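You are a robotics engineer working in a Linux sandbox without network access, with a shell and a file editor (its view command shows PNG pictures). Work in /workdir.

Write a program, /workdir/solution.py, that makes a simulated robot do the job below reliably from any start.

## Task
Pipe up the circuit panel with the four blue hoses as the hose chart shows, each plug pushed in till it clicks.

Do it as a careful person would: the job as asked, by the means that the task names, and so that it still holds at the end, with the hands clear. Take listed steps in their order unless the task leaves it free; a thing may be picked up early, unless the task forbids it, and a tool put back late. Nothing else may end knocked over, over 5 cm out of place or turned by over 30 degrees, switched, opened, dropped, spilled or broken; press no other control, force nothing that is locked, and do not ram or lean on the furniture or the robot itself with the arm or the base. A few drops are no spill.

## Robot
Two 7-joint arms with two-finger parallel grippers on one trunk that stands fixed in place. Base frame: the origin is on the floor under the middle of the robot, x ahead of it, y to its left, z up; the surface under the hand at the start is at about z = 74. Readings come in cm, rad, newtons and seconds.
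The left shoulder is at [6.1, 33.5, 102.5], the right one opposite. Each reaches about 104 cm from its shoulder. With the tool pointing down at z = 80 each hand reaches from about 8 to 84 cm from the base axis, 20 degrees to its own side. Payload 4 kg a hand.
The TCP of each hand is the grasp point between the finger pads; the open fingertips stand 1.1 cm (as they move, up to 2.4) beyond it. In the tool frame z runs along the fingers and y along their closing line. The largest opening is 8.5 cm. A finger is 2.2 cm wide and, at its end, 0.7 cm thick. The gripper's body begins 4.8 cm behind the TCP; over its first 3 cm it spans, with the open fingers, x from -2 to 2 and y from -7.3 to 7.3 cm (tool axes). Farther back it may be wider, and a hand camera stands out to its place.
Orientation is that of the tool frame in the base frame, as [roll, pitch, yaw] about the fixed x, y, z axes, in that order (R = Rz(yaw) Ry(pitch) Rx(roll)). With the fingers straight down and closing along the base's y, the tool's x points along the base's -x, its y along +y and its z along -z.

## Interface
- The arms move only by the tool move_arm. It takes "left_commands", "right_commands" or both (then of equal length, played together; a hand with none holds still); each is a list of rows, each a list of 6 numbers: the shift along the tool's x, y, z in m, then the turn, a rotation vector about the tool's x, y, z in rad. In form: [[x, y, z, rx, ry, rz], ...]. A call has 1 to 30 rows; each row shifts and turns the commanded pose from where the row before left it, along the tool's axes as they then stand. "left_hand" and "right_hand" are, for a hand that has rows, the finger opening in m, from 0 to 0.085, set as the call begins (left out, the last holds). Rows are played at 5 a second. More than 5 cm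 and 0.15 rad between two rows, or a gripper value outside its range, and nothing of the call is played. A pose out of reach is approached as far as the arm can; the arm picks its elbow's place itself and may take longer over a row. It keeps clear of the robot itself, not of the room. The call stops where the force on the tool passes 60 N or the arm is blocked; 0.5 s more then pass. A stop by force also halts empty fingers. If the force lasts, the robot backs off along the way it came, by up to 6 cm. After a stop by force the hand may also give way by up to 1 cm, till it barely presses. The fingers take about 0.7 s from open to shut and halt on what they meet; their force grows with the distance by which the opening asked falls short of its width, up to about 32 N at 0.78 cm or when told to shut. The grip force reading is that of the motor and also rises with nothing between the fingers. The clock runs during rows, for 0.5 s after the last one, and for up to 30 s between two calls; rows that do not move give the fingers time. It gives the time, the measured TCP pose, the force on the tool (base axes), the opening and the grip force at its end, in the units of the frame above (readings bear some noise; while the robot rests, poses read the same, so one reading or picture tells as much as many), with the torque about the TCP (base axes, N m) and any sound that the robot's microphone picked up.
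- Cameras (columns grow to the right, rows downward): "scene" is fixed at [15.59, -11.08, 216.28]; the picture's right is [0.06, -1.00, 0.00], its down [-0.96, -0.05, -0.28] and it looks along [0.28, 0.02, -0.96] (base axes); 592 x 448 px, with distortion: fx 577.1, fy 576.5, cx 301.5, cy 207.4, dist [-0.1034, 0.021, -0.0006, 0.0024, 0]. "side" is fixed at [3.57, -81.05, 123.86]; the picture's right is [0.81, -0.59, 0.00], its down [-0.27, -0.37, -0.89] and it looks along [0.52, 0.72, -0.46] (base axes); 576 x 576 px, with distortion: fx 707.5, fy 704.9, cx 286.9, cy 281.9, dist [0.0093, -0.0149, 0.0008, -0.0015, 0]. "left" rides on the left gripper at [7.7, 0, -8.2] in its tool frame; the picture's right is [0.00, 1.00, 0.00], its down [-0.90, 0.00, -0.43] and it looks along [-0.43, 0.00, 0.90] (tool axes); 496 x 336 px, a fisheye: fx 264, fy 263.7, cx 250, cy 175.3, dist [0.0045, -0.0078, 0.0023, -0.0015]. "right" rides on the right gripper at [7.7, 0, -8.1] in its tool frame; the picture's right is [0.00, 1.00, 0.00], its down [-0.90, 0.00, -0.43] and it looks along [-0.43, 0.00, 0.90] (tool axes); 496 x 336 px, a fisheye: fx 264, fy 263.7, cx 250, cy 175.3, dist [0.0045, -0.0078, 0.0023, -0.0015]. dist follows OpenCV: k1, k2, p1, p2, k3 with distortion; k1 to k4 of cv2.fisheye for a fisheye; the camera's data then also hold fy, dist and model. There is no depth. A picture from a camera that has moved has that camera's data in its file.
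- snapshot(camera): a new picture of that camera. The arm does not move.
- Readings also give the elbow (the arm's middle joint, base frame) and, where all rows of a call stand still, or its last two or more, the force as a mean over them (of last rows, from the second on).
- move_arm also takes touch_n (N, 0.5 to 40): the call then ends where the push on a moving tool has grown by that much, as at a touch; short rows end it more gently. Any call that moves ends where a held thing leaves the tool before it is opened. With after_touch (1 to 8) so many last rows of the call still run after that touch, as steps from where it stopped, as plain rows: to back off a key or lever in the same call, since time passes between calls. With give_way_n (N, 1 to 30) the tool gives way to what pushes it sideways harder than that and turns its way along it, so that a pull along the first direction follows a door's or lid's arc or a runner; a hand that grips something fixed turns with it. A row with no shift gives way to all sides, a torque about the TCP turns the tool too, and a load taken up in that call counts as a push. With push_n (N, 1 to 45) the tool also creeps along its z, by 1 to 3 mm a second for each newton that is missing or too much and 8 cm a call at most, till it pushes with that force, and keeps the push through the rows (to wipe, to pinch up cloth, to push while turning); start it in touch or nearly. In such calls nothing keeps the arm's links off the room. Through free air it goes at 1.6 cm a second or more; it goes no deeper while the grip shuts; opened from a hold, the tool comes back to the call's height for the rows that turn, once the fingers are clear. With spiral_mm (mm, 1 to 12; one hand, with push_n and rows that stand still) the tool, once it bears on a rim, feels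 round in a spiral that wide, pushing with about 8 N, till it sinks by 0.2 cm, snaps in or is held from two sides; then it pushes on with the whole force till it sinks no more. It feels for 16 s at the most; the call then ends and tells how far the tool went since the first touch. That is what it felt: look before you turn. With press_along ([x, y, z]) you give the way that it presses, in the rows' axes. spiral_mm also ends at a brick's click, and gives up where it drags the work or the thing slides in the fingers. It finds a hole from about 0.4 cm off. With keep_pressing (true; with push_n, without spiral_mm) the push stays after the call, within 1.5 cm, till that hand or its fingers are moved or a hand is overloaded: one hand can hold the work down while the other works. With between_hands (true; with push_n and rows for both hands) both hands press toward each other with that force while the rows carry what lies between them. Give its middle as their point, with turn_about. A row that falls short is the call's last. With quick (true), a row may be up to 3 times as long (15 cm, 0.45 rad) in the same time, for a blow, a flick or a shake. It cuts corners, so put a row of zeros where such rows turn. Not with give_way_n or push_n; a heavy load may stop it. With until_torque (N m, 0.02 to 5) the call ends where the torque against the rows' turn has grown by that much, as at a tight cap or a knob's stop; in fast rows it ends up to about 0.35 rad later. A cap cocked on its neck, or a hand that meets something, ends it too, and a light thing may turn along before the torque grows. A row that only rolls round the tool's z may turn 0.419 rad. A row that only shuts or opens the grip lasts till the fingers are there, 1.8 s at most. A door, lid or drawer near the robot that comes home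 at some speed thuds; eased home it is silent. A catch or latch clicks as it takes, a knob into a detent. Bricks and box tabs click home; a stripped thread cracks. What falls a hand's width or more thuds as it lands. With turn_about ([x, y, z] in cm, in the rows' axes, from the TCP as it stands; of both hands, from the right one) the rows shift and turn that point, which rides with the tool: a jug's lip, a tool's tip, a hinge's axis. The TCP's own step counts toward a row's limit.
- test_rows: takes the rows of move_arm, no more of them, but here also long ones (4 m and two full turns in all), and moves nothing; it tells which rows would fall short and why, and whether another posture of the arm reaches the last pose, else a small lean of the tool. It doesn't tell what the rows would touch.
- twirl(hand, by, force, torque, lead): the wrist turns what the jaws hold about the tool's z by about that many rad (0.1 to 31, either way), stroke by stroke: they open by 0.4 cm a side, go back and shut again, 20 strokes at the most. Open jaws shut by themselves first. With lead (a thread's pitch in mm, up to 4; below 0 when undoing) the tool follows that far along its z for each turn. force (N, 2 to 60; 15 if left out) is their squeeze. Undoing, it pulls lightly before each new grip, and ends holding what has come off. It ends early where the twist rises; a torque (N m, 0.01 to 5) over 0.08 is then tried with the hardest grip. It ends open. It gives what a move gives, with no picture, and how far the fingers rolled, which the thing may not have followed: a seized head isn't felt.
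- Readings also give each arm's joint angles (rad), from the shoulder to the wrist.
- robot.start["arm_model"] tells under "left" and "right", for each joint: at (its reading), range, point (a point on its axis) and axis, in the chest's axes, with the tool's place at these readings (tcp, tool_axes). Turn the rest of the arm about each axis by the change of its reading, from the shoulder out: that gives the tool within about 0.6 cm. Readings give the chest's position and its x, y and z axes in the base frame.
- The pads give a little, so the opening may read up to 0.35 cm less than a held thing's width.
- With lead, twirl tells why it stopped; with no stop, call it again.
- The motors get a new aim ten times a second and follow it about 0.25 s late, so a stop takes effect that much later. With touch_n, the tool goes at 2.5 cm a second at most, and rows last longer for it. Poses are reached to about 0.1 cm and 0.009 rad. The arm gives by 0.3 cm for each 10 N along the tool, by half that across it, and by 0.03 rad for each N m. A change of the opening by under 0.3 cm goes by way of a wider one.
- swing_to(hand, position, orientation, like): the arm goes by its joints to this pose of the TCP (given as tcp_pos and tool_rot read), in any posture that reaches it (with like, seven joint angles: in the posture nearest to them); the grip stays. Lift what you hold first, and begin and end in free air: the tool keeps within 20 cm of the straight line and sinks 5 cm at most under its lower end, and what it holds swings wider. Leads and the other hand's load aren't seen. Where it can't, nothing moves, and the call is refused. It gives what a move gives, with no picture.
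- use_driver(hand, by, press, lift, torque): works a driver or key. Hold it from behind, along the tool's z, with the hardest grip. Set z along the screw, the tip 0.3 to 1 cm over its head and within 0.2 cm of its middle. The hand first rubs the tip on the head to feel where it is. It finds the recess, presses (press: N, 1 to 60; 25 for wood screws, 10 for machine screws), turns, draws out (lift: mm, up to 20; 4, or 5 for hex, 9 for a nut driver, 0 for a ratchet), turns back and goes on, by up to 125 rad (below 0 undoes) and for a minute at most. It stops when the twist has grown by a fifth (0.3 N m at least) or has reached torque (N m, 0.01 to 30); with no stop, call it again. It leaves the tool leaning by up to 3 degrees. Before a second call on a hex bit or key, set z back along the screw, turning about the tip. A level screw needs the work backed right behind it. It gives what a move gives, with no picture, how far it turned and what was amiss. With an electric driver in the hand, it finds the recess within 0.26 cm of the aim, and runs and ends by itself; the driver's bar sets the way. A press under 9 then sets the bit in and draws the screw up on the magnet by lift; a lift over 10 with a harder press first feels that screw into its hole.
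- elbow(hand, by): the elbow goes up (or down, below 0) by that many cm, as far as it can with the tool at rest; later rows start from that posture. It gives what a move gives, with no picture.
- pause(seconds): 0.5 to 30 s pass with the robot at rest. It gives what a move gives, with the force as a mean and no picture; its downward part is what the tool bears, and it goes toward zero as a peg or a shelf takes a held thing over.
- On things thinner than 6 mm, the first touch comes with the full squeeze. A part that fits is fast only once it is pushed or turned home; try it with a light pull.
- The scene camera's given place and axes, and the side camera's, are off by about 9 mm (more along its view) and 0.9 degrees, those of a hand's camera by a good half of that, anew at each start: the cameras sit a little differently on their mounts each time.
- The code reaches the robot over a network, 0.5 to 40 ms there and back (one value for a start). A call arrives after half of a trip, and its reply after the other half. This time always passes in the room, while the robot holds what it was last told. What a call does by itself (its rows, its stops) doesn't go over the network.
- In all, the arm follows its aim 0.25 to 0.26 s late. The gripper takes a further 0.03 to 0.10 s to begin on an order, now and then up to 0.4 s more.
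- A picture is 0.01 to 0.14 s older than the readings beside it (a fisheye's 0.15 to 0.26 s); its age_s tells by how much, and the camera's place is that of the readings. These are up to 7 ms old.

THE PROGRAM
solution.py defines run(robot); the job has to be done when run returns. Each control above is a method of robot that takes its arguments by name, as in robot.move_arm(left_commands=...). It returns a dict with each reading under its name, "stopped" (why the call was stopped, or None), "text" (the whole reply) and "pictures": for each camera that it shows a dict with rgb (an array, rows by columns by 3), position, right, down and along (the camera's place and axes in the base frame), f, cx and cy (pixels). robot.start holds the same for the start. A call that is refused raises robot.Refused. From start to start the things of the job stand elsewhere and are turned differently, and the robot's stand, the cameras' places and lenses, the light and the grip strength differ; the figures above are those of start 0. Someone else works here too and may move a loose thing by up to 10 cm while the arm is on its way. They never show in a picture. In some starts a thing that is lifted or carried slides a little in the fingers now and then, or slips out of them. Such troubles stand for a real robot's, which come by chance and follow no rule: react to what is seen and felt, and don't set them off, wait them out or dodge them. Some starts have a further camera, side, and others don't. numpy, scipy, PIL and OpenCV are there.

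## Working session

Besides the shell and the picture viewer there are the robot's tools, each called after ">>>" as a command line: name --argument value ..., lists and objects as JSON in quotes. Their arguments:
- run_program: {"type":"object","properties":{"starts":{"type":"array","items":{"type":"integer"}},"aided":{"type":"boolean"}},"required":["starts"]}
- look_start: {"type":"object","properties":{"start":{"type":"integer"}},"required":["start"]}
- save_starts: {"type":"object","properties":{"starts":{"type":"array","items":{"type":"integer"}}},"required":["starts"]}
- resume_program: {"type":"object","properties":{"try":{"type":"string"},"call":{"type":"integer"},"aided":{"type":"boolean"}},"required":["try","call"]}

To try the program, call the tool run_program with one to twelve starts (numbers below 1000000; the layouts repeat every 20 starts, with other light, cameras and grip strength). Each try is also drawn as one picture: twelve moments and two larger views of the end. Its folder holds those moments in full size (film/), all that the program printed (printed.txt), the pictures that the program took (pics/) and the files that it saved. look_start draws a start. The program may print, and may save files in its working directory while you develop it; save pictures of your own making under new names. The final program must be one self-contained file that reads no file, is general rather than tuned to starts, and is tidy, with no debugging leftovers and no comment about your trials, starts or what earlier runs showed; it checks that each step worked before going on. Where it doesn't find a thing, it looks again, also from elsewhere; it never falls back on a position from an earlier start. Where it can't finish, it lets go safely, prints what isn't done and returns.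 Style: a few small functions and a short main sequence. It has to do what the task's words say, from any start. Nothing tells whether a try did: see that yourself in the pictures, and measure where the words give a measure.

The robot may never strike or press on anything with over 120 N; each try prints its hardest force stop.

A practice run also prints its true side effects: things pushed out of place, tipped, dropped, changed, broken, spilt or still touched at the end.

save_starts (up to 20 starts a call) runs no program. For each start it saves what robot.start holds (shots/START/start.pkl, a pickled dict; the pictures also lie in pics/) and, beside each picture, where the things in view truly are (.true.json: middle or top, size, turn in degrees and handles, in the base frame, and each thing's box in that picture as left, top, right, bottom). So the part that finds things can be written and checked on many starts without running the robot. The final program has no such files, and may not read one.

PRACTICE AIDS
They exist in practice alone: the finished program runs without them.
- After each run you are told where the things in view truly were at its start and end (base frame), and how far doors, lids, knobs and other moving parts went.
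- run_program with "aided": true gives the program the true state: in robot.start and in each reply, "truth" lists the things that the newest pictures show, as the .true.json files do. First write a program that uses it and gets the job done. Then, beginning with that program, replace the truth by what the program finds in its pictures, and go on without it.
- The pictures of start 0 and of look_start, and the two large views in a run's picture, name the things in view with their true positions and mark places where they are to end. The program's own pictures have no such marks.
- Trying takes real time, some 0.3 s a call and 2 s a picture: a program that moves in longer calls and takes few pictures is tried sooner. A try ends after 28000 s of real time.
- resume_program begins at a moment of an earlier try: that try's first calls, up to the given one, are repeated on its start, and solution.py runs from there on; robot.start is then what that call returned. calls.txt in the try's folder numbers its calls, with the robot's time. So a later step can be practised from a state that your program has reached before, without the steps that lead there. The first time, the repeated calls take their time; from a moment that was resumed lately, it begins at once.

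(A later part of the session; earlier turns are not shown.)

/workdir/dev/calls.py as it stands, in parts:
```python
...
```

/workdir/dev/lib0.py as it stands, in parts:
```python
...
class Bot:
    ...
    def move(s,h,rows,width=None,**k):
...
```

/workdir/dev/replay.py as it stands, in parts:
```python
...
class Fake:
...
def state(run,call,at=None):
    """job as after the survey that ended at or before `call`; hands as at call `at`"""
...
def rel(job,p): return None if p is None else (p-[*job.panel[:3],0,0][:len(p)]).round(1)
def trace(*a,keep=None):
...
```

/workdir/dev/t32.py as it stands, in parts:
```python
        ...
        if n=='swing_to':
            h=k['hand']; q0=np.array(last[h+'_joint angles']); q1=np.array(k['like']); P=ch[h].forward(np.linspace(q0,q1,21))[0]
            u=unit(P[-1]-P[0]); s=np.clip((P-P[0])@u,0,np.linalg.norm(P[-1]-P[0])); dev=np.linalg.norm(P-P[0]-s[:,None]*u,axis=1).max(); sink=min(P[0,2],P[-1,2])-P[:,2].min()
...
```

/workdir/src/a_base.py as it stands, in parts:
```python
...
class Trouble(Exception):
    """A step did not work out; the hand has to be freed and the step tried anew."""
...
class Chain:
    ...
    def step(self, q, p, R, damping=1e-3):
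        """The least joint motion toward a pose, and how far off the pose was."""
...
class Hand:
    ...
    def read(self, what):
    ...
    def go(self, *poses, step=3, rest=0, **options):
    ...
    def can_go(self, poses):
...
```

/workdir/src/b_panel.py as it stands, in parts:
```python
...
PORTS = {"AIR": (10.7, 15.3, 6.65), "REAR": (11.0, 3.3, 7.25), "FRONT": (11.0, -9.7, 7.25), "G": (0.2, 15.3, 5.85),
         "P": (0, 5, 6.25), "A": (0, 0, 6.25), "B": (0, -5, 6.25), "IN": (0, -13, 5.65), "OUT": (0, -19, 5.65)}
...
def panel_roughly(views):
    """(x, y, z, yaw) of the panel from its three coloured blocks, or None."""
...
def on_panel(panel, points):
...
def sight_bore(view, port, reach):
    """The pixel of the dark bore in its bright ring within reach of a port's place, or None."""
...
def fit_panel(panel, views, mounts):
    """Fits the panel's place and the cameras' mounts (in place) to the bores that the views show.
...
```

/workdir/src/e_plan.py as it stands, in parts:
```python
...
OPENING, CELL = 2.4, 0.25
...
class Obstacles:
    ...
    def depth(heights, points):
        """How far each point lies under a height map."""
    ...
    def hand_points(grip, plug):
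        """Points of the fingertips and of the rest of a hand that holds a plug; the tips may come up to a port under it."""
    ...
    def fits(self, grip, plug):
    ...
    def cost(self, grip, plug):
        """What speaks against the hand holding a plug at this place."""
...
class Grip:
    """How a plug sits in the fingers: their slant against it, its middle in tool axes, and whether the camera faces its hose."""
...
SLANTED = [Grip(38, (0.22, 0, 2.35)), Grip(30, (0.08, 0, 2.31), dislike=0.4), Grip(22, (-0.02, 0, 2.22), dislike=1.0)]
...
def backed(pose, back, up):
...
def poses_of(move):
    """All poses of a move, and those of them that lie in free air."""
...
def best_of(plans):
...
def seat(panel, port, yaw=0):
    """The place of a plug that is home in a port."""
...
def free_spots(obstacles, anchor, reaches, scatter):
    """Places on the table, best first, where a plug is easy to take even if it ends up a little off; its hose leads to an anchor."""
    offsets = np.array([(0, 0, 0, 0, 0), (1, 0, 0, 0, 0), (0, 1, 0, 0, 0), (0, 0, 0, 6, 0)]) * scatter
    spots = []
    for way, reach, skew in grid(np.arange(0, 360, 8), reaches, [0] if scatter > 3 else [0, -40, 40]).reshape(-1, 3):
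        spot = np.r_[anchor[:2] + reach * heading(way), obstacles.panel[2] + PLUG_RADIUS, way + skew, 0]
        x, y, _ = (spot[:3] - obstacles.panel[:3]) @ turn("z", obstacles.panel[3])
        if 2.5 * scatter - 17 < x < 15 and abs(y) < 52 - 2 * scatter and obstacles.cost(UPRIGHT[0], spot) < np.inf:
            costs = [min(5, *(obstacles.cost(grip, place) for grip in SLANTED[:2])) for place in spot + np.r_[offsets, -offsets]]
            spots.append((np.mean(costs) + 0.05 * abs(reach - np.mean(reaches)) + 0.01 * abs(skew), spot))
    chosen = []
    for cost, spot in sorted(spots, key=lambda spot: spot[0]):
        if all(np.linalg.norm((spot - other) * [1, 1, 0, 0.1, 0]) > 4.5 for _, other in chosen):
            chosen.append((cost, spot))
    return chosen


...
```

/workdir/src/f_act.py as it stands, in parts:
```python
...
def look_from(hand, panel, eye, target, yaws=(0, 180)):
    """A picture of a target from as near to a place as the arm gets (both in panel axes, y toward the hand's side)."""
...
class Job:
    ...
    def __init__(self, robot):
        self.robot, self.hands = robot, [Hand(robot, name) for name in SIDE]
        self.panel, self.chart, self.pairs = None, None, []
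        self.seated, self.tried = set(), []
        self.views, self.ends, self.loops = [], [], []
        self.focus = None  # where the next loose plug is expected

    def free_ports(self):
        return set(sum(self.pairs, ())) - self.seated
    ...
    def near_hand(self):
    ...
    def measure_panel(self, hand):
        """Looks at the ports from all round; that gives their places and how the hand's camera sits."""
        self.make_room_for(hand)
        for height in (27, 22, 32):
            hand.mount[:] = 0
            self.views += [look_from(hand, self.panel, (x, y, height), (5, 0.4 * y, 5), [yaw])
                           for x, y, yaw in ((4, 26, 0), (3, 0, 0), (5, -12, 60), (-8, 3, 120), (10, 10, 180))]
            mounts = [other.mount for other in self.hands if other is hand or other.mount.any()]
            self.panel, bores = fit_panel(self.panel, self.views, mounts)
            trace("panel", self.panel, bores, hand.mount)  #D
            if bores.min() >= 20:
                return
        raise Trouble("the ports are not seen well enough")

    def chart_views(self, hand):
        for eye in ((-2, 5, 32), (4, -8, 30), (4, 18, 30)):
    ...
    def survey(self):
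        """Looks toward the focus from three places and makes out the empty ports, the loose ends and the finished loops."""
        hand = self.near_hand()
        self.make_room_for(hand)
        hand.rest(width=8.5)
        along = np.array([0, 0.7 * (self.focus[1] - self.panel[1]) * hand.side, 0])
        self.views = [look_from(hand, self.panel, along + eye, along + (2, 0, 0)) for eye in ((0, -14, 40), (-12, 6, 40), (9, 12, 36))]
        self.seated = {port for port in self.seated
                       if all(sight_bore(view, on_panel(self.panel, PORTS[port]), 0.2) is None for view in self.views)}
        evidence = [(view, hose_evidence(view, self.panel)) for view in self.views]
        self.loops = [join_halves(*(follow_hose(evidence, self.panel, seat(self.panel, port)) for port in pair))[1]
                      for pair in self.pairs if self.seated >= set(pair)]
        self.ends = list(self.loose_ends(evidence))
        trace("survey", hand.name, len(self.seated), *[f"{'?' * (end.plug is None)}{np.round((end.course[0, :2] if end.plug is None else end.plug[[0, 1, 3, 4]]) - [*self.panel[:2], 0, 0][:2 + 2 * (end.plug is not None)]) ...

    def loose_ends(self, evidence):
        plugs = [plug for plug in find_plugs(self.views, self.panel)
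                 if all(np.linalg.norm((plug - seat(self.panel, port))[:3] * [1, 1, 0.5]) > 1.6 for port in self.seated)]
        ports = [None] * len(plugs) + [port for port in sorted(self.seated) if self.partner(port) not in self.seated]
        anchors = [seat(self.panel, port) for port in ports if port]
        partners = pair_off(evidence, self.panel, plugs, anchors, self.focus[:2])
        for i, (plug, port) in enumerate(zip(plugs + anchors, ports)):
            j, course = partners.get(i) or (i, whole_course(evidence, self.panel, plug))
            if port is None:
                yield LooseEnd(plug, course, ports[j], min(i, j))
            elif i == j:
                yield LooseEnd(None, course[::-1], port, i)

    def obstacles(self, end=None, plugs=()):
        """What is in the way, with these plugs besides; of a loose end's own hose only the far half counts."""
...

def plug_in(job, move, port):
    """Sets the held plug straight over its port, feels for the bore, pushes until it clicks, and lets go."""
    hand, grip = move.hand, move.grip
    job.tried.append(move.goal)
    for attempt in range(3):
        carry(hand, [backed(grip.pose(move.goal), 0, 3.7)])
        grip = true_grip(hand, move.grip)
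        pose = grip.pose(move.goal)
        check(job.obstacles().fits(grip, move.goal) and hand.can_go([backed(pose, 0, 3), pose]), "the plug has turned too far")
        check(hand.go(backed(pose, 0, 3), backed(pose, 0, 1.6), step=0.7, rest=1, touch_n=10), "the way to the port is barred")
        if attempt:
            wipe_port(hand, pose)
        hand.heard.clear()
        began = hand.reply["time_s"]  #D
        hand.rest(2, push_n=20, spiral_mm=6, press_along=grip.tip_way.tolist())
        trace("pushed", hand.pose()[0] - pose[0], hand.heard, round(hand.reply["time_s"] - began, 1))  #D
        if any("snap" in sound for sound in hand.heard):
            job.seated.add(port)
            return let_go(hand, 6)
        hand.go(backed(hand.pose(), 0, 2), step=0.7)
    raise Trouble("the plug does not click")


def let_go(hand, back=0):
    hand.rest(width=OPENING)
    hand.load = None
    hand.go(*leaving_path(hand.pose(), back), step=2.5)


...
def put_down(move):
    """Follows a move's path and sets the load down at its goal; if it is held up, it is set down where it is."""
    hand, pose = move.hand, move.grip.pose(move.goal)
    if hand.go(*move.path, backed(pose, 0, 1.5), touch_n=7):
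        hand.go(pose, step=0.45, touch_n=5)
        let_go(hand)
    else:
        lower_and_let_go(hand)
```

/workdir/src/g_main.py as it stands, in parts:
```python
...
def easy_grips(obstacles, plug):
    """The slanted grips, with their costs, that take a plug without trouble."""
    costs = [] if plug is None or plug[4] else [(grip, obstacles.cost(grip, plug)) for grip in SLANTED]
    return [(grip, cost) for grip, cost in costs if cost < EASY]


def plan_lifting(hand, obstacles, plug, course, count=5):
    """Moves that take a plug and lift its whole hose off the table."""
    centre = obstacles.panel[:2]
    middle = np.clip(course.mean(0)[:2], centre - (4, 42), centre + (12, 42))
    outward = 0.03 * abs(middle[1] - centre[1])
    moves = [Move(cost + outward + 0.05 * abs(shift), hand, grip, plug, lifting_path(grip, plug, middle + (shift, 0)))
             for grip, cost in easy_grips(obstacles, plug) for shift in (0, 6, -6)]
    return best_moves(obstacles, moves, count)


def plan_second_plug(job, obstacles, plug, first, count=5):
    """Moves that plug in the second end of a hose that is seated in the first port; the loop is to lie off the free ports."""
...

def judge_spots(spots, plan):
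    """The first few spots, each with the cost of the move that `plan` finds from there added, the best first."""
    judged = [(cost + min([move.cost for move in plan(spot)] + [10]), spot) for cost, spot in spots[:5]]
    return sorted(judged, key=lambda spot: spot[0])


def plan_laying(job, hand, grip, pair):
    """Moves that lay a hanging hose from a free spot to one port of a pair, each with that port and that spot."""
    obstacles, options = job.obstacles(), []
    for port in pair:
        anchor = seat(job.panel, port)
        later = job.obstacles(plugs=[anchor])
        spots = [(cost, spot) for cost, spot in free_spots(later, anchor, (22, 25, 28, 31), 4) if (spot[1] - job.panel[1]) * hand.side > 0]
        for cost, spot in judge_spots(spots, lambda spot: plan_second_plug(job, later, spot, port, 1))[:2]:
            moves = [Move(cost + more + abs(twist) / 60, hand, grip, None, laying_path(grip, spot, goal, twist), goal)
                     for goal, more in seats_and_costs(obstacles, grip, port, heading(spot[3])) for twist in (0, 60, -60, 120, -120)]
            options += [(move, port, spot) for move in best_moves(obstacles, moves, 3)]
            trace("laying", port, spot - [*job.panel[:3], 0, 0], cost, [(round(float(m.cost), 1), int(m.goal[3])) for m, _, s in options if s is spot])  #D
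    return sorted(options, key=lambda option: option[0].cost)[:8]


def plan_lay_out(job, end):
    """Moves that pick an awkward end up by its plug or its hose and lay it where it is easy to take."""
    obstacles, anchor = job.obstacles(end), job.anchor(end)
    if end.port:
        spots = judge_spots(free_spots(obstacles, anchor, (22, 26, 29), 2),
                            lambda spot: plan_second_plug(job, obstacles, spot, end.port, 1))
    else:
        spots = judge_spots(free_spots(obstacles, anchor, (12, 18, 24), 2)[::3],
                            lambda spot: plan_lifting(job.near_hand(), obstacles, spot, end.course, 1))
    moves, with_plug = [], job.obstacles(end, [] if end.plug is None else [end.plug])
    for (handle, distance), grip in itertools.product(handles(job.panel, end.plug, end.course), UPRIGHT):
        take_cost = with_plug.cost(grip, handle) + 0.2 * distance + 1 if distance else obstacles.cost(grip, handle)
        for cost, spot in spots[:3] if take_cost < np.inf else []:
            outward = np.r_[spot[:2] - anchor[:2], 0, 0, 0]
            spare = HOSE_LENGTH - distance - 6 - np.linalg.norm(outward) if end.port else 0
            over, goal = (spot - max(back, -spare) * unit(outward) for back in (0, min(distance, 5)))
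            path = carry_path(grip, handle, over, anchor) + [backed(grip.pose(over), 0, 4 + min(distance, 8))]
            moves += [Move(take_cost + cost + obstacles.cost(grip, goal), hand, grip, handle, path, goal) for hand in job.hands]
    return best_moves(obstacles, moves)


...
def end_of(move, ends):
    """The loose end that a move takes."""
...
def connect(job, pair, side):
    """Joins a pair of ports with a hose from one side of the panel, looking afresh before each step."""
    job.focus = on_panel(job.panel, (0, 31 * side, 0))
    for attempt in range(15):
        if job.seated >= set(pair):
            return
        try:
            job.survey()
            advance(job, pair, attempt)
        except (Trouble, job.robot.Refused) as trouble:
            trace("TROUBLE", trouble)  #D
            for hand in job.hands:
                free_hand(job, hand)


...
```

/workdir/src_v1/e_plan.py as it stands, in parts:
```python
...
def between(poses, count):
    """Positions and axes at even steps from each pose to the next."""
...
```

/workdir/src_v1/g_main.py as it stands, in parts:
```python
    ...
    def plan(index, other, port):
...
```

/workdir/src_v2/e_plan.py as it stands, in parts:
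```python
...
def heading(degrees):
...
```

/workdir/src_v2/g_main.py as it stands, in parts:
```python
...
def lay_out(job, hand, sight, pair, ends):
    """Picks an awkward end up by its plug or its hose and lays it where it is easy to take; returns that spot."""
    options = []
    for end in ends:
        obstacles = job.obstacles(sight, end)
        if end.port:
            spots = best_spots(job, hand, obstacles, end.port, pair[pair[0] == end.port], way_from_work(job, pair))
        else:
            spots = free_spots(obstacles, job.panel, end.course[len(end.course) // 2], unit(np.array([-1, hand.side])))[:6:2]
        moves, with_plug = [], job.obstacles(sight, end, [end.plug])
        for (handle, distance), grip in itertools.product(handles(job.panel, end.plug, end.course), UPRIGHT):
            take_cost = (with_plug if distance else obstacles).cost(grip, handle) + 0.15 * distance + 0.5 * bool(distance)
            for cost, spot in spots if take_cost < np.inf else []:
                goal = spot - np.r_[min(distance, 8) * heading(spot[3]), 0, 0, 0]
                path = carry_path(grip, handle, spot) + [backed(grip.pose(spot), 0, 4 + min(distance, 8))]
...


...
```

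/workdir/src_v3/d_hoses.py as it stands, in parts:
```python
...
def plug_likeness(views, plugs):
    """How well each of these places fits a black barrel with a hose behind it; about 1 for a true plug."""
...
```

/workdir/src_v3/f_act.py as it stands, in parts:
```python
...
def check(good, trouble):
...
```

```bash
cd /workdir && cat > dev/t45.py <<'EOF'
import re,glob,sys,numpy as np
def nums(s): return [float(x) for x in re.findall(r'-?\d+\.?\d*',s)]
for d in sorted(sum([glob.glob('/workdir/runs/'+g) for g in sys.argv[1:]],[])):
    if d[-11:] in ('011_start59','011_start33','011_start37','011_start28','011_start27','011_start29','011_start31'): continue
    L=open(d+'/trace.txt').read().splitlines()
    for i,l in enumerate(L):
        m=re.search(r'#(\d+).* lay out (\w+) ([\d.]+) \[(.*?)\] \[(.*?)\] (\w+)',l)
        if not m: continue
        prev=[x for x in L[:i] if ' survey ' in x][-1]
        rest=L[i+1:]; j=next((j for j,x in enumerate(rest) if ' survey ' in x),None)
        tr=[x.split('TROUBLE')[1] for x in rest[:j] if 'TROUBLE' in x]
        nxt=next((x.split()[3] for x in rest[j+1:] if re.search(' (second|lay out|TROUBLE|survey|lift) ',x)),'')
        f=lambda s:[x.replace(' ','') for x in re.findall(r'\??\[[-\d, ]+\][A-Z]+',s)] or s.split(' ',6)[6].replace(', ',',')
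        print(d[-11:].replace('_start','/'),m[1],m[3],m[6][0],f(prev),[round(x) for x in nums(m[4])[:3]],'->',[round(x) for x in np.array(nums(m[5]))[[0,1,3]]],tr or '',f(rest[j]),nxt)
EOF
python dev/t45.py '009*' '010*' '011*' | cut -c1-230
```

```text
/009/1 62 3.4 F ['[14,-39,313,0]IN'] [11, -36, 1] -> [-10, 11, 112]  ['[-12,16,106,0]IN'] second
/009/1 204 4.07 F ['[11,33,110,0]REAR'] [13, 28, 1] -> [-8, 22, 176]  ['[-13,23,178,0]REAR'] second
/009/9 113 1.2 T ['[11,22,91,-48]B'] [11, 22, 2] -> [-10, -30, 288]  ['[-10,-29,295,0]B'] second
010/23 56 4.75 F ['[3,-46,282,0]IN'] [1, -38, 1] -> [10, -33, 296]  ['[13,-40,299,0]IN'] second
010/23 243 1.24 T ['[4,38,130,0]AIR'] [4, 38, 1] -> [12, 42, 88]  ['[11,42,100,0]AIR'] second
010/25 246 1.14 T ['[5,37,130,2]AIR'] [5, 37, 1] -> [4, 41, 104]  ['[4,41,122,0]AIR'] second
010/38 106 1.82 T ['[5,-43,279,-18]OUT'] [5, -43, 1] -> [5, -46, 280]  ['[4,-46,301,-16]OUT'] lay
010/38 125 3.76 F ['[4,-46,301,-16]OUT'] [1, -42, 1] -> [7, -40, 288]  ['[7,-45,289,0]OUT'] second
010/39 116 2.01 T [13,-41,312,0]0 [-9,-33,156,-36]0 [13, -41, 1] -> [-1, -42, 272]  [-1,-46,270,0]0 [-12,-33,284,0]0 lift
010/39 162 3.3 T ['[12,-26,321,0]FRONT'] [12, -26, 1] -> [12, -41, 272]  ['[12,-35,345,0]FRONT'] lay
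010/39 181 2.36 T ['[12,-35,345,0]FRONT'] [12, -35, 1] -> [12, -41, 272]  ['[13,-35,334,0]FRONT'] second
010/39 244 7.22 F ['[-5,-18,244,13]FRONT'] [2, -18, 6] -> [0, -29, 200] [' the fingers missed'] ['[-5,-19,244,0]FRONT'] lay
010/39 261 7.93 F ['[-5,-19,244,0]FRONT'] [6, -21, 2] -> [3, -29, 248]  ['[1,-32,227,0]FRONT'] second
011/52 61 3.56 F ['[16,-38,288,0]IN'] [15, -32, 1] -> [-8, -32, 248]  ['[-10,-37,239,0]IN'] second
```

```bash
cd /workdir && cp -r src src_v4 && python - <<'EOF'
import re
def sub(f,a,b):
    s=open(f).read(); assert s.count(a)==1,(f,a,s.count(a)); open(f,'w').write(s.replace(a,b))
f='src/f_act.py'
sub(f,'''            hand.mount[:] = 0
            self.views += [look_from(hand, self.panel, (x, y, height), (5, 0.4 * y, 5), [yaw])
                           for x, y, yaw in ((4, 26, 0), (3, 0, 0), (5, -12, 60), (-8, 3, 120), (10, 10, 180))]
            mounts = [other.mount for other in self.hands if other is hand or other.mount.any()]
            self.panel, bores = fit_panel(self.panel, self.views, mounts)
            trace("panel", self.panel, bores, hand.mount)  #D
            if bores.min() >= 20:
                return
''','''            hand.mount[:] = 0
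            views = [look_from(hand, self.panel, (x, y, height), (5, 0.4 * y, 5), [yaw])
                     for x, y, yaw in ((4, 26, 0), (3, 0, 0), (5, -12, 60), (-8, 3, 120), (10, 10, 180))]
            guess = self.panel if self.views else panel_roughly(views)
            mounts = [other.mount for other in self.hands if other is hand or other.mount.any()]
            panel, bores = fit_panel(self.panel if guess is None else guess, self.views + views, mounts)
            trace("panel", panel, bores, hand.mount)  #D
            if bores.min() >= 0.6 * len(PORTS) * len(views):
                self.panel, self.views = panel, self.views + views
                return
''')
sub(f,'''        self.seated = {port for port in self.seated
                       if all(sight_bore(view, on_panel(self.panel, PORTS[port]), 0.2) is None for view in self.views)}
''','''        self.seated -= {port for port in self.seated if self.looks_empty(port)}
''')
sub(f,'''    def loose_ends(self, evidence):
''','''    def looks_empty(self, port):
        bores = sum(sight_bore(view, on_panel(self.panel, PORTS[port]), 0.2) is not None for view in self.views)
        return bores > 1 or bores == 1 and plug_likeness(self.views, seat(self.panel, port)[None])[0] < 0.3

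    def loose_ends(self, evidence):
''')
sub(f,'''def plug_in(job, move, port):
''','''def seating_pose(hand, obstacles, grip, goal):
    """The pose that seats a held plug, turned about the port as far as need be for the hand to fit."""
    for yaw in (0, 15, -15, 30, -30, 45, -45):
        turned = goal + [0, 0, 0, yaw, 0]
        pose = grip.pose(turned)
        if obstacles.fits(grip, turned) and hand.can_go([backed(pose, 0, 3), pose]):
            trace("turned", yaw) if yaw else None  #D
            return pose
    raise Trouble("the plug has turned too far in the fingers")


def plug_in(job, move, port):
''')
sub(f,'''        pose = grip.pose(move.goal)
        check(job.obstacles().fits(grip, move.goal) and hand.can_go([backed(pose, 0, 3), pose]), "the plug has turned too far")
''','''        pose = seating_pose(hand, job.obstacles(), grip, move.goal)
''')
EOF
cat > dev/t46.py <<'EOF'
exec(open('/workdir/dev/replay.py').read())
for run,call,port,yaw,off,tilt in (('011_start27',126,'B',300,-0.02,5.48),('011_start29',125,'OUT',195,-0.01,14.92)):
    job=state(run,call,call); job.ends=[e for e in job.ends if not e.port]; ob=job.obstacles(); g0=SLANTED[0]
    normal=np.cross(g0.tip_way,[0,1.,0]); g=Grip(38-tilt,g0.middle+off*normal)
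    print(run,[(d,[round(float(ob.depth(ob.hard,p).max()),2) for p in ob.hand_points(g,seat(job.panel,port,yaw+d))]) for d in (0,15,-15,30,-30,45,-45)])
    print([ (x[0],x[2].get('text','')[:150]) for x in LOG[call:call+2] if x[0]=='test_rows'])
EOF
python dev/t46.py; python dev/calls.py 011_start27 66 71
```

```text
011_start27 [(0, [-1.95, 0.44]), (15, [-1.95, 0.44]), (-15, [-1.95, -0.38]), (30, [-1.95, -1.16]), (-30, [-1.95, -0.38]), (45, [-1.95, 3.98]), (-45, [-1.95, -0.38])]
[('test_rows', 'every row is in reach')]
011_start29 [(0, [-1.86, 4.42]), (15, [-1.86, 3.67]), (-15, [-1.86, 4.04]), (30, [-1.86, 1.79]), (-30, [-1.86, 4.42]), (45, [-1.86, -3.96]), (-45, [-1.86, 3.67])]
[('test_rows', 'every row is in reach')]
66 move r 1 hand=0.005 t186 [ 51.2 -35.2  76.6] w1.29 [-0.2  0.1 -0.9]   
67 move r 21 ch_n=7.000 t202 [ 46.4 -35.3  78.1] w1.25 [ 0.3 -0.8  0.3]   
68 move r 4 ch_n=5.000 t204 [ 46.4 -35.5  76.6] w1.25 [-0.4 -0.4  0.2]   
69 move r 1 hand=0.024 t205 [ 46.4 -35.5  76.6] w2.52 [-0.1 -0.8  0.4]   
70 move r 9 t207 [ 46.4 -35.5  94.6] w2.38 [ 1.1  0.4 -0.2]   ['heard: thud']
71 move r 1 hand=0.085 t209 [ 46.4 -35.5  94.6] w8.51 [-1.3 -0.3  0.8]   
```

```bash
cd /workdir && python - <<'EOF'
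def sub(f,a,b):
    s=open(f).read(); assert s.count(a)==1,(f,a,s.count(a)); open(f,'w').write(s.replace(a,b))
f='src/g_main.py'
sub(f,'''    costs = [] if plug is None or plug[4] else [(grip, obstacles.cost(grip, plug)) for grip in SLANTED]
''','''    costs = [] if plug is None else [(grip, obstacles.cost(grip, plug) + abs(plug[4]) / 15) for grip in SLANTED]
''')
sub(f,'outward = 0.03 * abs(middle[1] - centre[1])','outward = 0.15 * abs(middle[1] - centre[1])')
sub(f,'''def judge_spots(spots, plan):
    """The first few spots, each with the cost of the move that `plan` finds from there added, the best first."""
    judged = [(cost + min([move.cost for move in plan(spot)] + [10]), spot) for cost, spot in spots[:5]]
''','''def judge_spots(spots, plan):
    """The spots, each with the cost of the move that `plan` finds from there added, the best first."""
    judged = [(cost + min([move.cost for move in plan(spot)] + [10]), spot) for cost, spot in spots]
''')
sub(f,'judge_spots(spots, lambda spot: plan_second_plug(job, later, spot, port, 1))[:2]','judge_spots(spots[:6], lambda spot: plan_second_plug(job, later, spot, port, 1))[:2]')
sub(f,'free_spots(obstacles, anchor, (22, 26, 29), 2),','free_spots(obstacles, anchor, (22, 26, 29), 2)[:12],')
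sub(f,'free_spots(obstacles, anchor, (12, 18, 24), 2)[::3],','free_spots(obstacles, anchor, (12, 18, 24), 2)[:24:3],')
sub(f,'for cost, spot in spots[:3] if take_cost < np.inf else []:','for cost, spot in spots if take_cost < np.inf else []:')
f='src/e_plan.py'
sub(f,'''    offsets = np.array([(0, 0, 0, 0, 0), (1, 0, 0, 0, 0), (0, 1, 0, 0, 0), (0, 0, 0, 6, 0)]) * scatter
    spots = []
''','''    offsets = [np.r_[np.sqrt(k / 13) * heading(137.5 * k), 0, 6 * (k % 3 - 1), 0] * scatter for k in range(14)]
    spots = []
''')
sub(f,'for place in spot + np.r_[offsets, -offsets]]','for place in spot + offsets]')
f='src/f_act.py'
sub(f,'''def let_go(hand, back=0):
    hand.rest(width=OPENING)
''','''def let_go(hand, back=0, width=OPENING):
    hand.rest(width=width)
''')
sub(f,'''        hand.go(pose, step=0.45, touch_n=5)
        let_go(hand)
''','''        hand.go(pose, step=0.45, touch_n=5)
        let_go(hand, width=4.2)
''')
EOF
cat > dev/t47.py <<'EOF'
exec(open('/workdir/dev/replay.py').read())
def trace(*a,keep=None):
    if a[0]=='laying' and '-v' in sys.argv: print('   ',*a)
for a in [x for x in sys.argv[1:] if ':' in x]:
    run,call=a.split(':'); run=run.replace('/','_start'); job=state(run,int(call)); t=time.time()
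    ends=[e for e in job.ends if e.port]
    if ends:
        e=ends[0]; m=plan_second_plug(job,job.obstacles(e),e.plug,e.port)
        print(a,'second',rel(job,e.plug),[(x.hand.name,round(float(x.cost),1),x.grip.slant,int(x.goal[3])) for x in m[:2]])
        if not m:
            m=plan_lay_out(job,e); print('   lay out',[(x.hand.name,round(float(x.cost),1),rel(job,x.plug)[:2].tolist(),rel(job,x.goal)[[0,1,3]].tolist()) for x in m[:3]],round(time.time()-t))
    else:
        ends=[e for e in job.ends if abs(e.plug[1]-job.focus[1])<32]
        m=best_of(plan_lifting(job.near_hand(),job.obstacles(e),e.plug,e.course) for e in ends)
        lift=m[0]; end=end_of(lift,ends); job.ends=[o for o in job.ends if o.hose!=end.hose]
        order=sorted(job.pairs,key=lambda pair:sum(PORTS[p][1] for p in pair)); pair=next(order[k] for k in (1,0,2,3) if not job.seated&set(order[k]))
        h=lift.hand; q=lift.posture[None]
        for p,R in zip(*between(poses_of(lift)[0],4,0.2)):
            for _ in range(2): q,_e=h.chain.step(q,p,R)
        h.reply=dict(h.reply); h.reply[h.name+'_joint angles']=q[0]
        o=plan_laying(job,h,lift.grip,pair)
        print(a,'lift',round(float(lift.cost),1),rel(job,lift.plug),[(p,round(float(x.cost),1),rel(job,s)[[0,1,3]].tolist(),int(x.goal[3])) for x,p,s in o[:2]],round(time.time()-t))
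EOF
python dev/t47.py 011/28:151 011/28:178 011/28:203 011/31:31 011/31:58 011/29:162 011/29:189 011/29:207 011/27:58 011/27:96 011/27:138 010/38:104 010/23:54 2>&1 | cut -c1-240
```

```text
011/28:151 lift 5.3 [ -0.9  29.8   0.7 194.9   0. ] [('REAR', 5.1, [12.1, 34.3, 88.0], 240), ('REAR', 5.2, [12.1, 34.3, 88.0], 225)] 5
011/28:178 second [  5.7  33.    0.7 115.5   0. ] []
   lay out [('left', 7.9, [15.3, 20.0], [11.8, 25.4, 128.0]), ('left', 7.9, [15.3, 20.0], [11.8, 25.4, 128.0]), ('left', 8.0, [15.3, 20.0], [11.8, 25.4, 128.0])] 5
011/28:203 second [10.4 28.3  0.7 37.2  0. ] []
   lay out [('left', 7.2, [7.2, 24.1], [8.8, 24.2, 136.0]), ('left', 7.2, [7.2, 24.1], [8.8, 24.2, 136.0]), ('left', 7.3, [7.2, 24.1], [8.8, 24.2, 136.0])] 5
011/31:31 lift 4.9 [ -2.4 -32.4   0.7 199.3   0. ] [('B', 3.7, [12.3, -30.2, 296.0], 135), ('IN', 3.9, [1.0, -38.0, 272.0], 90)] 12
011/31:58 second [  4.5 -45.7   1.  294.7  -3.6] []
   lay out [('right', 4.5, [1.7, -38.7], [0.8, -34.0, 272.0]), ('right', 4.5, [1.7, -38.7], [6.6, -33.0, 288.0]), ('right', 4.5, [1.7, -38.7], [0.8, -34.0, 272.0])] 15
011/29:162 lift 5.7 [ -6.5  28.5   0.7 191.5   0. ] [('REAR', 7.0, [0.5, 29.2, 112.0], 255), ('REAR', 7.0, [0.5, 29.2, 112.0], 255)] 6
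011/29:189 second [  2.8  33.4   0.7 121.1   0. ] []
   lay out [('left', 5.6, [5.7, 28.1], [-1.0, 24.0, 80.0]), ('left', 5.6, [5.7, 28.1], [-1.0, 24.0, 80.0]), ('left', 5.7, [5.7, 28.1], [-1.0, 24.0, 80.0])] 4
011/29:207 second [ -0.7  29.2   0.7  66.2 -20.1] [('left', 1.7, 38, 90), ('left', 2.1, 38, 75)]
011/27:58 second [  9.  -38.5   0.7  -5.1   0. ] []
   lay out [('right', 1.9, [9.0, -38.5], [7.9, -37.7, 288.0]), ('right', 1.9, [9.0, -38.5], [7.9, -37.7, 288.0]), ('right', 1.9, [9.0, -38.5], [7.9, -37.7, 288.0])] 14
011/27:96 second [  2.  -39.4   0.9 339.4  -1. ] []
   lay out [('right', 2.0, [2.0, -39.4], [7.9, -37.7, 288.0]), ('right', 2.0, [2.0, -39.4], [7.9, -37.7, 288.0]), ('right', 2.0, [2.0, -39.4], [7.9, -37.7, 288.0])] 15
011/27:138 second [ 12.6 -38.6   1.4 297.6 -30.5] [('right', 3.9, 38, 270), ('right', 3.9, 38, 270)]
010/38:104 second [  5.4 -42.6   0.9 278.9 -17.6] [('right', 2.9, 38, 255), ('right', 2.9, 38, 255)]
010/23:54 second [  3.4 -46.4   0.7 282.    0. ] []
   lay out [('right', 4.8, [1.5, -37.5], [3.7, -33.7, 280.0]), ('right', 4.8, [1.5, -37.5], [3.7, -33.7, 280.0]), ('right', 4.8, [1.5, -37.5], [3.7, -33.7, 280.0])] 17
```

```bash
cd /workdir && python - <<'EOF'
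def sub(f,a,b):
    s=open(f).read(); assert s.count(a)==1,(f,a,s.count(a)); open(f,'w').write(s.replace(a,b))
f='src/g_main.py'
sub(f,'''        if job.seated >= set(pair):
            return
        try:
            job.survey()
''','''        if job.seated >= set(pair) or not job.steps_left:
            return
        job.steps_left -= 1
        try:
            job.survey()
''')
f='src/f_act.py'
sub(f,'''        self.focus = None  # where the next loose plug is expected
''','''        self.focus = None  # where the next loose plug is expected
        self.steps_left = 50
''')
EOF
python dev/build.py
```

```text
1312 lines
```

>>> run_program --starts '[48,51,53,57,79,40,41,47,49,56]'

```text
start 48: the program ran to its end; ended at 649 s after 250 calls; force stops 0; side effects: none; picture: runs/012_start48/film.png
truly, at the start (base frame, cm): air hose middle [52.1, 49.9, 74.3]; hose plug middle [39.0, 48.9, 74.6], turned -75.0 degrees; hose plug middle [40.2, 44.3, 74.6], turned -75.0 degrees; air hose middle [49.0, 38.9, 74.3]; hose plug middle [35.9, 37.9, 74.6], turned -75.0 degrees; hose plug middle [37.1, 33.3, 74.6], turned -75.0 degrees; air hose middle [54.9, -23.2, 74.3]; hose plug middle [42.0, -20.4, 74.6], turned -88.0 degrees; hose plug middle [42.1, -25.2, 74.6], turned -88.0 degrees; air hose middle [41.1, -32.4, 74.3]; hose plug middle [28.3, -29.1, 74.6], turned -94.0 degrees; hose plug middle [28.0, -33.9, 74.6], turned -94.0 degrees; hose chart middle [67.1, -0.6, 87.3], turned -101.0 degrees
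truly, at the end (base frame, cm): air hose middle [42.3, 21.5, 81.3]; hose plug middle [37.1, 13.2, 81.0], turned 127.0 degrees; hose plug middle [47.8, 23.5, 81.4], turned -6.0 degrees; air hose middle [38.0, 11.4, 81.7]; hose plug middle [48.1, 11.5, 82.0], turned -44.0 degrees; hose plug middle [37.1, 8.1, 81.0], turned -172.0 degrees; air hose middle [40.4, 4.7, 80.6]; hose plug middle [37.1, -4.8, 80.4], turned -169.0 degrees; hose plug middle [37.1, 3.2, 81.0], turned 12.0 degrees; air hose middle [48.2, -6.1, 80.8]; hose plug middle [37.1, -10.8, 80.4], turned 113.0 degrees; hose plug middle [48.1, -1.5, 82.0], turned -51.0 degrees; orange t-shirt middle [45.2, -70.9, 78.0]
FRONT to OUT is done.
B to IN is done.
REAR to A is done.
AIR to P is done.
sim 649 real 961 cpu 73

start 51: the program ran to its end; ended at 729 s after 272 calls; force stops 0; side effects: none; picture: runs/012_start51/film.png
truly, at the start (base frame, cm): air hose middle [51.6, 32.7, 74.3]; hose plug middle [38.4, 32.2, 74.6], turned -77.0 degrees; hose plug middle [39.5, 27.6, 74.6], turned -77.0 degrees; air hose middle [39.9, 20.4, 74.3]; hose plug middle [27.4, 24.6, 74.6], turned -98.0 degrees; hose plug middle [26.7, 19.9, 74.6], turned -98.0 degrees; air hose middle [46.0, -34.7, 74.3]; hose plug middle [32.6, -34.8, 74.6], turned -71.0 degrees; hose plug middle [34.2, -39.3, 74.6], turned -71.0 degrees; air hose middle [42.7, -49.9, 74.3]; hose plug middle [29.6, -49.2, 74.6], turned -83.0 degrees; hose plug middle [30.2, -53.9, 74.6], turned -83.0 degrees; hose chart middle [68.3, -13.1, 87.3], turned -100.0 degrees
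truly, at the end (base frame, cm): air hose middle [44.3, 4.9, 81.2]; hose plug middle [47.8, 8.5, 81.4], turned -151.0 degrees; hose plug middle [37.1, -1.8, 81.0], turned -37.0 degrees; air hose middle [45.2, 0.6, 82.1]; hose plug middle [48.1, -3.5, 82.0], turned -46.0 degrees; hose plug middle [37.1, -6.8, 81.0], turned -68.0 degrees; air hose middle [43.9, -16.2, 82.6]; hose plug middle [37.1, -19.8, 80.4], turned 145.0 degrees; hose plug middle [37.1, -11.8, 81.0], turned -131.0 degrees; air hose middle [45.8, -19.8, 80.8]; hose plug middle [37.1, -25.8, 80.4], turned -30.0 degrees; hose plug middle [48.1, -16.5, 82.0], turned 159.0 degrees
FRONT to OUT is done.
B to IN is done.
REAR to A is done.
AIR to P is done.
sim 729 real 1106 cpu 82

start 53: the program ran to its end; ended at 691 s after 252 calls; force stops 0; side effects: none; picture: runs/012_start53/film.png
truly, at the start (base frame, cm): air hose middle [42.9, 51.4, 74.3]; hose plug middle [29.7, 51.9, 74.6], turned -82.0 degrees; hose plug middle [30.4, 47.2, 74.6], turned -82.0 degrees; air hose middle [36.0, 37.6, 74.3]; hose plug middle [24.1, 35.4, 74.6], turned -84.0 degrees; hose plug middle [24.6, 30.6, 74.6], turned -84.0 degrees; air hose middle [49.5, -15.2, 74.3]; hose plug middle [36.2, -12.8, 74.6], turned -78.0 degrees; hose plug middle [37.2, -17.5, 74.6], turned -78.0 degrees; air hose middle [45.9, -28.9, 74.3]; hose plug middle [34.9, -21.6, 74.6], turned -113.0 degrees; hose plug middle [33.0, -26.0, 74.6], turned -113.0 degrees; hose chart middle [71.3, 4.6, 87.3], turned -105.0 degrees
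truly, at the end (base frame, cm): air hose middle [39.3, 24.5, 80.9]; hose plug middle [47.8, 28.5, 81.4], turned -16.0 degrees; hose plug middle [37.1, 18.2, 81.0], turned -38.0 degrees; air hose middle [38.6, 13.1, 82.8]; hose plug middle [48.1, 16.5, 82.0], turned -27.0 degrees; hose plug middle [37.1, 13.2, 81.0], turned -159.0 degrees; air hose middle [40.9, 8.9, 80.8]; hose plug middle [37.1, 0.2, 80.4], turned -145.0 degrees; hose plug middle [37.1, 8.2, 81.0], turned 12.0 degrees; air hose middle [39.0, -1.7, 81.9]; hose plug middle [37.1, -5.8, 80.4], turned -50.0 degrees; hose plug middle [48.1, 3.5, 82.0], turned -141.0 degrees; orange t-shirt middle [45.2, -65.9, 78.0]; shirt basket middle [45.0, -65.5, 76.5], turned -90.0 degrees
FRONT to OUT is done.
B to IN is done.
REAR to A is done.
AIR to P is done.
sim 691 real 1041 cpu 96

start 57: the program ran to its end; ended at 610 s after 234 calls; force stops 0; side effects: none; picture: runs/012_start57/film.png
truly, at the start (base frame, cm): air hose middle [45.8, 40.3, 74.3]; hose plug middle [33.3, 44.3, 74.6], turned -98.0 degrees; hose plug middle [32.6, 39.6, 74.6], turned -97.0 degrees; air hose middle [40.9, 29.0, 74.3]; hose plug middle [30.6, 23.9, 74.6], turned -72.0 degrees; hose plug middle [32.1, 19.3, 74.6], turned -72.0 degrees; air hose middle [53.5, -29.3, 74.3]; hose plug middle [40.9, -25.6, 74.6], turned -96.0 degrees; hose plug middle [40.4, -30.4, 74.6], turned -96.0 degrees; air hose middle [47.9, -43.7, 74.3]; hose plug middle [38.7, -34.3, 74.6], turned -125.0 degrees; hose plug middle [36.0, -38.2, 74.6], turned -125.0 degrees; hose chart middle [74.0, -6.2, 87.3], turned -91.0 degrees
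truly, at the end (base frame, cm): air hose middle [52.9, 9.1, 87.5]; hose plug middle [52.8, 18.5, 81.4], turned -49.0 degrees; hose plug middle [42.1, 8.2, 81.0], turned -112.0 degrees; air hose middle [43.8, 2.8, 82.8]; hose plug middle [53.1, 6.5, 82.0], turned -31.0 degrees; hose plug middle [42.1, 3.2, 81.0], turned -176.0 degrees; air hose middle [46.3, -2.9, 80.3]; hose plug middle [42.1, -1.8, 81.0], turned -82.0 degrees; hose plug middle [42.1, -9.8, 80.4], turned -132.0 degrees; air hose middle [48.2, -13.9, 81.3]; hose plug middle [42.1, -15.8, 80.4], turned -113.0 degrees; hose plug middle [53.1, -6.5, 82.0], turned -136.0 degrees
truly, parts that move: light switch rocker turns from -7 (shut) to 7 (open) degrees: 7 at the start, 7 to 7 on the way, 7 at the end
REAR to A is done.
B to IN is done.
FRONT to OUT is done.
AIR to P is done.
sim 610 real 938 cpu 67

start 79: the program ran to its end; ended at 717 s after 255 calls; force stops 0; side effects: none; picture: runs/012_start79/film.png
truly, at the start (base frame, cm): air hose middle [55.0, 44.8, 74.3]; hose plug middle [43.7, 51.7, 74.6], turned -111.0 degrees; hose plug middle [42.0, 47.2, 74.6], turned -111.0 degrees; air hose middle [45.4, 41.2, 74.3]; hose plug middle [32.1, 43.6, 74.6], turned -69.0 degrees; hose plug middle [33.8, 39.1, 74.6], turned -69.0 degrees; air hose middle [47.5, -23.6, 74.3]; hose plug middle [36.7, -16.1, 74.6], turned -114.0 degrees; hose plug middle [34.7, -20.5, 74.6], turned -115.0 degrees; air hose middle [40.2, -19.8, 74.4]; hose plug middle [30.2, -12.1, 74.6], turned -114.0 degrees; hose plug middle [27.1, -16.0, 74.6], turned -113.0 degrees; hose chart middle [69.8, 1.8, 87.3], turned -100.0 degrees
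truly, at the end (base frame, cm): air hose middle [42.6, 25.4, 80.9]; hose plug middle [37.1, 18.2, 81.0], turned 113.0 degrees; hose plug middle [47.8, 28.5, 81.4], turned -29.0 degrees; air hose middle [45.1, 15.5, 81.0]; hose plug middle [48.1, 16.5, 82.0], turned -27.0 degrees; hose plug middle [37.1, 13.2, 81.0], turned -37.0 degrees; air hose middle [47.5, -3.7, 81.4]; hose plug middle [48.1, 3.5, 82.1], turned -114.0 degrees; hose plug middle [37.1, -5.8, 80.4], turned 84.0 degrees; air hose middle [45.2, 6.1, 82.5]; hose plug middle [37.1, 0.2, 80.4], turned -157.0 degrees; hose plug middle [37.1, 8.2, 81.0], turned -57.0 degrees; orange t-shirt middle [45.2, -65.9, 78.0]; shirt basket middle [45.0, -65.5, 76.5], turned -90.0 degrees
FRONT to OUT is done.
B to IN is done.
AIR to P is done.
REAR to A is done.
sim 717 real 1092 cpu 86

start 40: the program ran to its end; ended at 703 s after 271 calls; force stops 0; side effects: none; picture: runs/012_start40/film.png
truly, at the start (base frame, cm): air hose middle [53.7, 35.9, 74.3]; hose plug middle [40.6, 34.7, 74.6], turned -74.0 degrees; hose plug middle [41.9, 30.0, 74.6], turned -74.0 degrees; air hose middle [50.2, 23.9, 74.3]; hose plug middle [37.1, 23.1, 74.6], turned -76.0 degrees; hose plug middle [38.3, 18.5, 74.6], turned -76.0 degrees; air hose middle [61.3, -35.7, 74.3]; hose plug middle [48.2, -36.5, 74.6], turned -76.0 degrees; hose plug middle [49.4, -41.1, 74.6], turned -76.0 degrees; air hose middle [48.2, -42.4, 74.3]; hose plug middle [35.2, -40.8, 74.6], turned -50.0 degrees; hose plug middle [38.2, -44.5, 74.6], turned -50.0 degrees
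truly, at the end (base frame, cm): air hose middle [55.4, 4.7, 81.5]; hose plug middle [57.8, 8.5, 81.4], turned -136.0 degrees; hose plug middle [47.1, -1.8, 81.0], turned -22.0 degrees; air hose middle [55.2, 0.7, 82.2]; hose plug middle [58.1, -3.5, 82.0], turned -59.0 degrees; hose plug middle [47.1, -6.8, 81.0], turned -52.0 degrees; air hose middle [58.3, -25.3, 81.4]; hose plug middle [58.1, -16.5, 82.0], turned -128.0 degrees; hose plug middle [47.1, -25.8, 80.4], turned -4.0 degrees; air hose middle [53.9, -14.2, 81.4]; hose plug middle [47.1, -19.8, 80.4], turned -113.0 degrees; hose plug middle [47.1, -11.8, 81.1], turned 38.0 degrees
B to IN is done.
FRONT to OUT is done.
REAR to A is done.
AIR to P is done.
sim 703 real 1008 cpu 65

start 41: the program ran to its end; ended at 773 s after 276 calls; force stops 0; side effects: none; picture: runs/012_start41/film.png
truly, at the start (base frame, cm): air hose middle [54.1, 24.2, 74.4]; hose plug middle [44.8, 33.6, 74.7], turned -124.0 degrees; hose plug middle [42.0, 29.2, 74.7], turned -119.0 degrees; air hose middle [45.7, 28.4, 74.7]; hose plug middle [33.5, 26.4, 74.6], turned 95.0 degrees; hose plug middle [34.4, 21.8, 74.6], turned 120.0 degrees; air hose middle [41.5, -37.9, 74.3]; hose plug middle [30.3, -30.7, 74.6], turned -113.0 degrees; hose plug middle [28.8, -35.4, 74.6], turned -113.0 degrees; air hose middle [54.0, -41.9, 74.4]; hose plug middle [41.4, -46.1, 74.7], turned -66.0 degrees; hose plug middle [44.1, -50.3, 74.6], turned -59.0 degrees; hose chart middle [77.4, -16.8, 87.3], turned -106.0 degrees
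truly, at the end (base frame, cm): air hose middle [47.7, 1.5, 81.8]; hose plug middle [53.1, -3.5, 82.0], turned -50.0 degrees; hose plug middle [42.1, -6.8, 81.0], turned 2.0 degrees; air hose middle [54.2, 1.1, 84.7]; hose plug middle [52.8, 8.5, 81.4], turned -31.0 degrees; hose plug middle [42.1, -1.8, 81.0], turned -52.0 degrees; air hose middle [44.9, -17.9, 80.5]; hose plug middle [42.1, -11.8, 81.0], turned -7.0 degrees; hose plug middle [42.1, -19.8, 80.4], turned -154.0 degrees; air hose middle [51.6, -25.5, 81.0]; hose plug middle [53.1, -16.5, 82.0], turned -172.0 degrees; hose plug middle [42.1, -25.8, 80.4], turned 52.0 degrees
FRONT to OUT is done.
B to IN is done.
REAR to A is done.
AIR to P is done.
sim 773 real 1169 cpu 82

start 47: the program ran to its end; ended at 732 s after 272 calls; force stops 0; side effects: none; picture: runs/012_start47/film.png
truly, at the start (base frame, cm): air hose middle [51.9, 41.6, 74.3]; hose plug middle [38.8, 42.9, 74.6], turned -85.0 degrees; hose plug middle [39.3, 38.1, 74.6], turned -85.0 degrees; air hose middle [57.3, 31.5, 74.3]; hose plug middle [44.9, 35.9, 74.6], turned -98.0 degrees; hose plug middle [44.2, 31.1, 74.6], turned -98.0 degrees; air hose middle [52.1, -24.8, 74.3]; hose plug middle [38.8, -24.1, 74.6], turned -78.0 degrees; hose plug middle [39.8, -28.8, 74.7], turned -78.0 degrees; air hose middle [41.6, -30.9, 74.3]; hose plug middle [29.0, -27.3, 74.6], turned -53.0 degrees; hose plug middle [31.9, -31.2, 74.6], turned -53.0 degrees; hose chart middle [72.3, -7.1, 87.3], turned -83.0 degrees
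truly, at the end (base frame, cm): air hose middle [53.0, 10.4, 81.4]; hose plug middle [52.8, 18.5, 81.4], turned -32.0 degrees; hose plug middle [42.1, 8.2, 81.0], turned -23.0 degrees; air hose middle [49.8, 9.3, 81.4]; hose plug middle [42.1, 3.2, 81.0], turned 157.0 degrees; hose plug middle [53.1, 6.5, 82.0], turned -46.0 degrees; air hose middle [48.3, -14.2, 81.4]; hose plug middle [42.1, -15.8, 80.4], turned -111.0 degrees; hose plug middle [53.1, -6.5, 82.0], turned -137.0 degrees; air hose middle [36.8, -5.3, 79.7]; hose plug middle [42.1, -1.8, 81.0], turned 28.0 degrees; hose plug middle [42.1, -9.8, 80.4], turned -134.0 degrees
truly, parts that move: light switch rocker turns from -7 (shut) to 7 (open) degrees: 7 at the start, 7 to 7 on the way, 7 at the end
B to IN is done.
FRONT to OUT is done.
REAR to A is done.
AIR to P is done.
sim 732 real 1096 cpu 103

start 49: the program ran to its end; ended at 612 s after 234 calls; force stops 0; side effects: none; picture: runs/012_start49/film.png
truly, at the start (base frame, cm): air hose middle [49.3, 50.2, 74.3]; hose plug middle [37.0, 55.4, 74.6], turned -106.0 degrees; hose plug middle [36.7, 52.0, 74.7], turned -109.0 degrees; air hose middle [47.1, 46.6, 74.3]; hose plug middle [34.1, 45.6, 74.6], turned -74.0 degrees; hose plug middle [35.0, 41.6, 74.6], turned -79.0 degrees; air hose middle [53.3, -25.0, 74.3]; hose plug middle [43.4, -16.4, 74.6], turned -120.0 degrees; hose plug middle [41.0, -20.5, 74.6], turned -120.0 degrees; air hose middle [42.7, -13.5, 75.2]; hose plug middle [30.4, -17.9, 74.6], turned -56.0 degrees; hose plug middle [33.1, -21.9, 74.6], turned -56.0 degrees
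truly, at the end (base frame, cm): air hose middle [48.3, 23.8, 80.9]; hose plug middle [42.1, 18.2, 81.0], turned 97.0 degrees; hose plug middle [52.8, 28.5, 81.4], turned -48.0 degrees; air hose middle [51.1, 19.2, 81.5]; hose plug middle [42.1, 13.2, 81.0], turned 157.0 degrees; hose plug middle [53.1, 16.5, 82.0], turned -77.0 degrees; air hose middle [48.7, 1.9, 82.3]; hose plug middle [42.1, -5.8, 80.4], turned -157.0 degrees; hose plug middle [53.1, 3.5, 82.0], turned -25.0 degrees; air hose middle [48.1, 8.4, 82.3]; hose plug middle [42.1, 0.2, 80.4], turned -65.0 degrees; hose plug middle [42.1, 8.2, 81.0], turned -91.0 degrees; orange t-shirt middle [50.2, -65.9, 78.0]
truly, parts that move: light switch rocker turns from -7 (shut) to 7 (open) degrees: 7 at the start, 7 to 7 on the way, 7 at the end
REAR to A is done.
B to IN is done.
AIR to P is done.
FRONT to OUT is done.
sim 612 real 915 cpu 67

start 56: the program ran to its end; ended at 1105 s after 375 calls; force stops 0; side effects: hose is still touched; picture: runs/012_start56/film.png
truly, at the start (base frame, cm): air hose middle [55.0, 35.4, 74.3]; hose plug middle [41.9, 37.2, 74.6], turned -87.0 degrees; hose plug middle [42.2, 32.4, 74.6], turned -87.0 degrees; air hose middle [44.8, 26.3, 74.3]; hose plug middle [32.0, 29.1, 74.6], turned -91.0 degrees; hose plug middle [31.9, 24.3, 74.6], turned -91.0 degrees; air hose middle [42.3, -20.5, 76.1]; hose plug middle [30.1, -23.7, 74.6], turned -62.0 degrees; hose plug middle [32.4, -27.9, 74.6], turned -62.0 degrees; air hose middle [53.2, -38.2, 74.3]; hose plug middle [40.6, -41.8, 74.6], turned -64.0 degrees; hose plug middle [42.7, -46.1, 74.6], turned -64.0 degrees
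truly, at the end (base frame, cm): air hose middle [27.0, 59.3, 119.8]; hose plug middle [22.4, 64.5, 112.9], turned 103.0 degrees; hose plug middle [27.3, 58.3, 104.1], turned 117.0 degrees; air hose middle [50.1, -6.7, 87.5]; hose plug middle [53.1, 1.5, 82.0], turned -70.0 degrees; hose plug middle [42.1, -1.8, 81.0], turned -23.0 degrees; air hose middle [49.2, -11.2, 81.6]; hose plug middle [42.1, -14.8, 80.4], turned -150.0 degrees; hose plug middle [42.1, -6.8, 81.0], turned 23.0 degrees; air hose middle [52.0, -20.9, 81.6]; hose plug middle [42.1, -20.8, 80.4], turned -127.0 degrees; hose plug middle [53.1, -11.5, 82.0], turned -133.0 degrees
truly, parts that move: light switch rocker turns from -7 (shut) to 7 (open) degrees: 7 at the start, 7 to 7 on the way, 7 at the end
FRONT to OUT is done.
B to IN is done.
REAR to A is done.
AIR to P is NOT done: no plug in AIR and P.
sim 1105 real 2061 cpu 116
```

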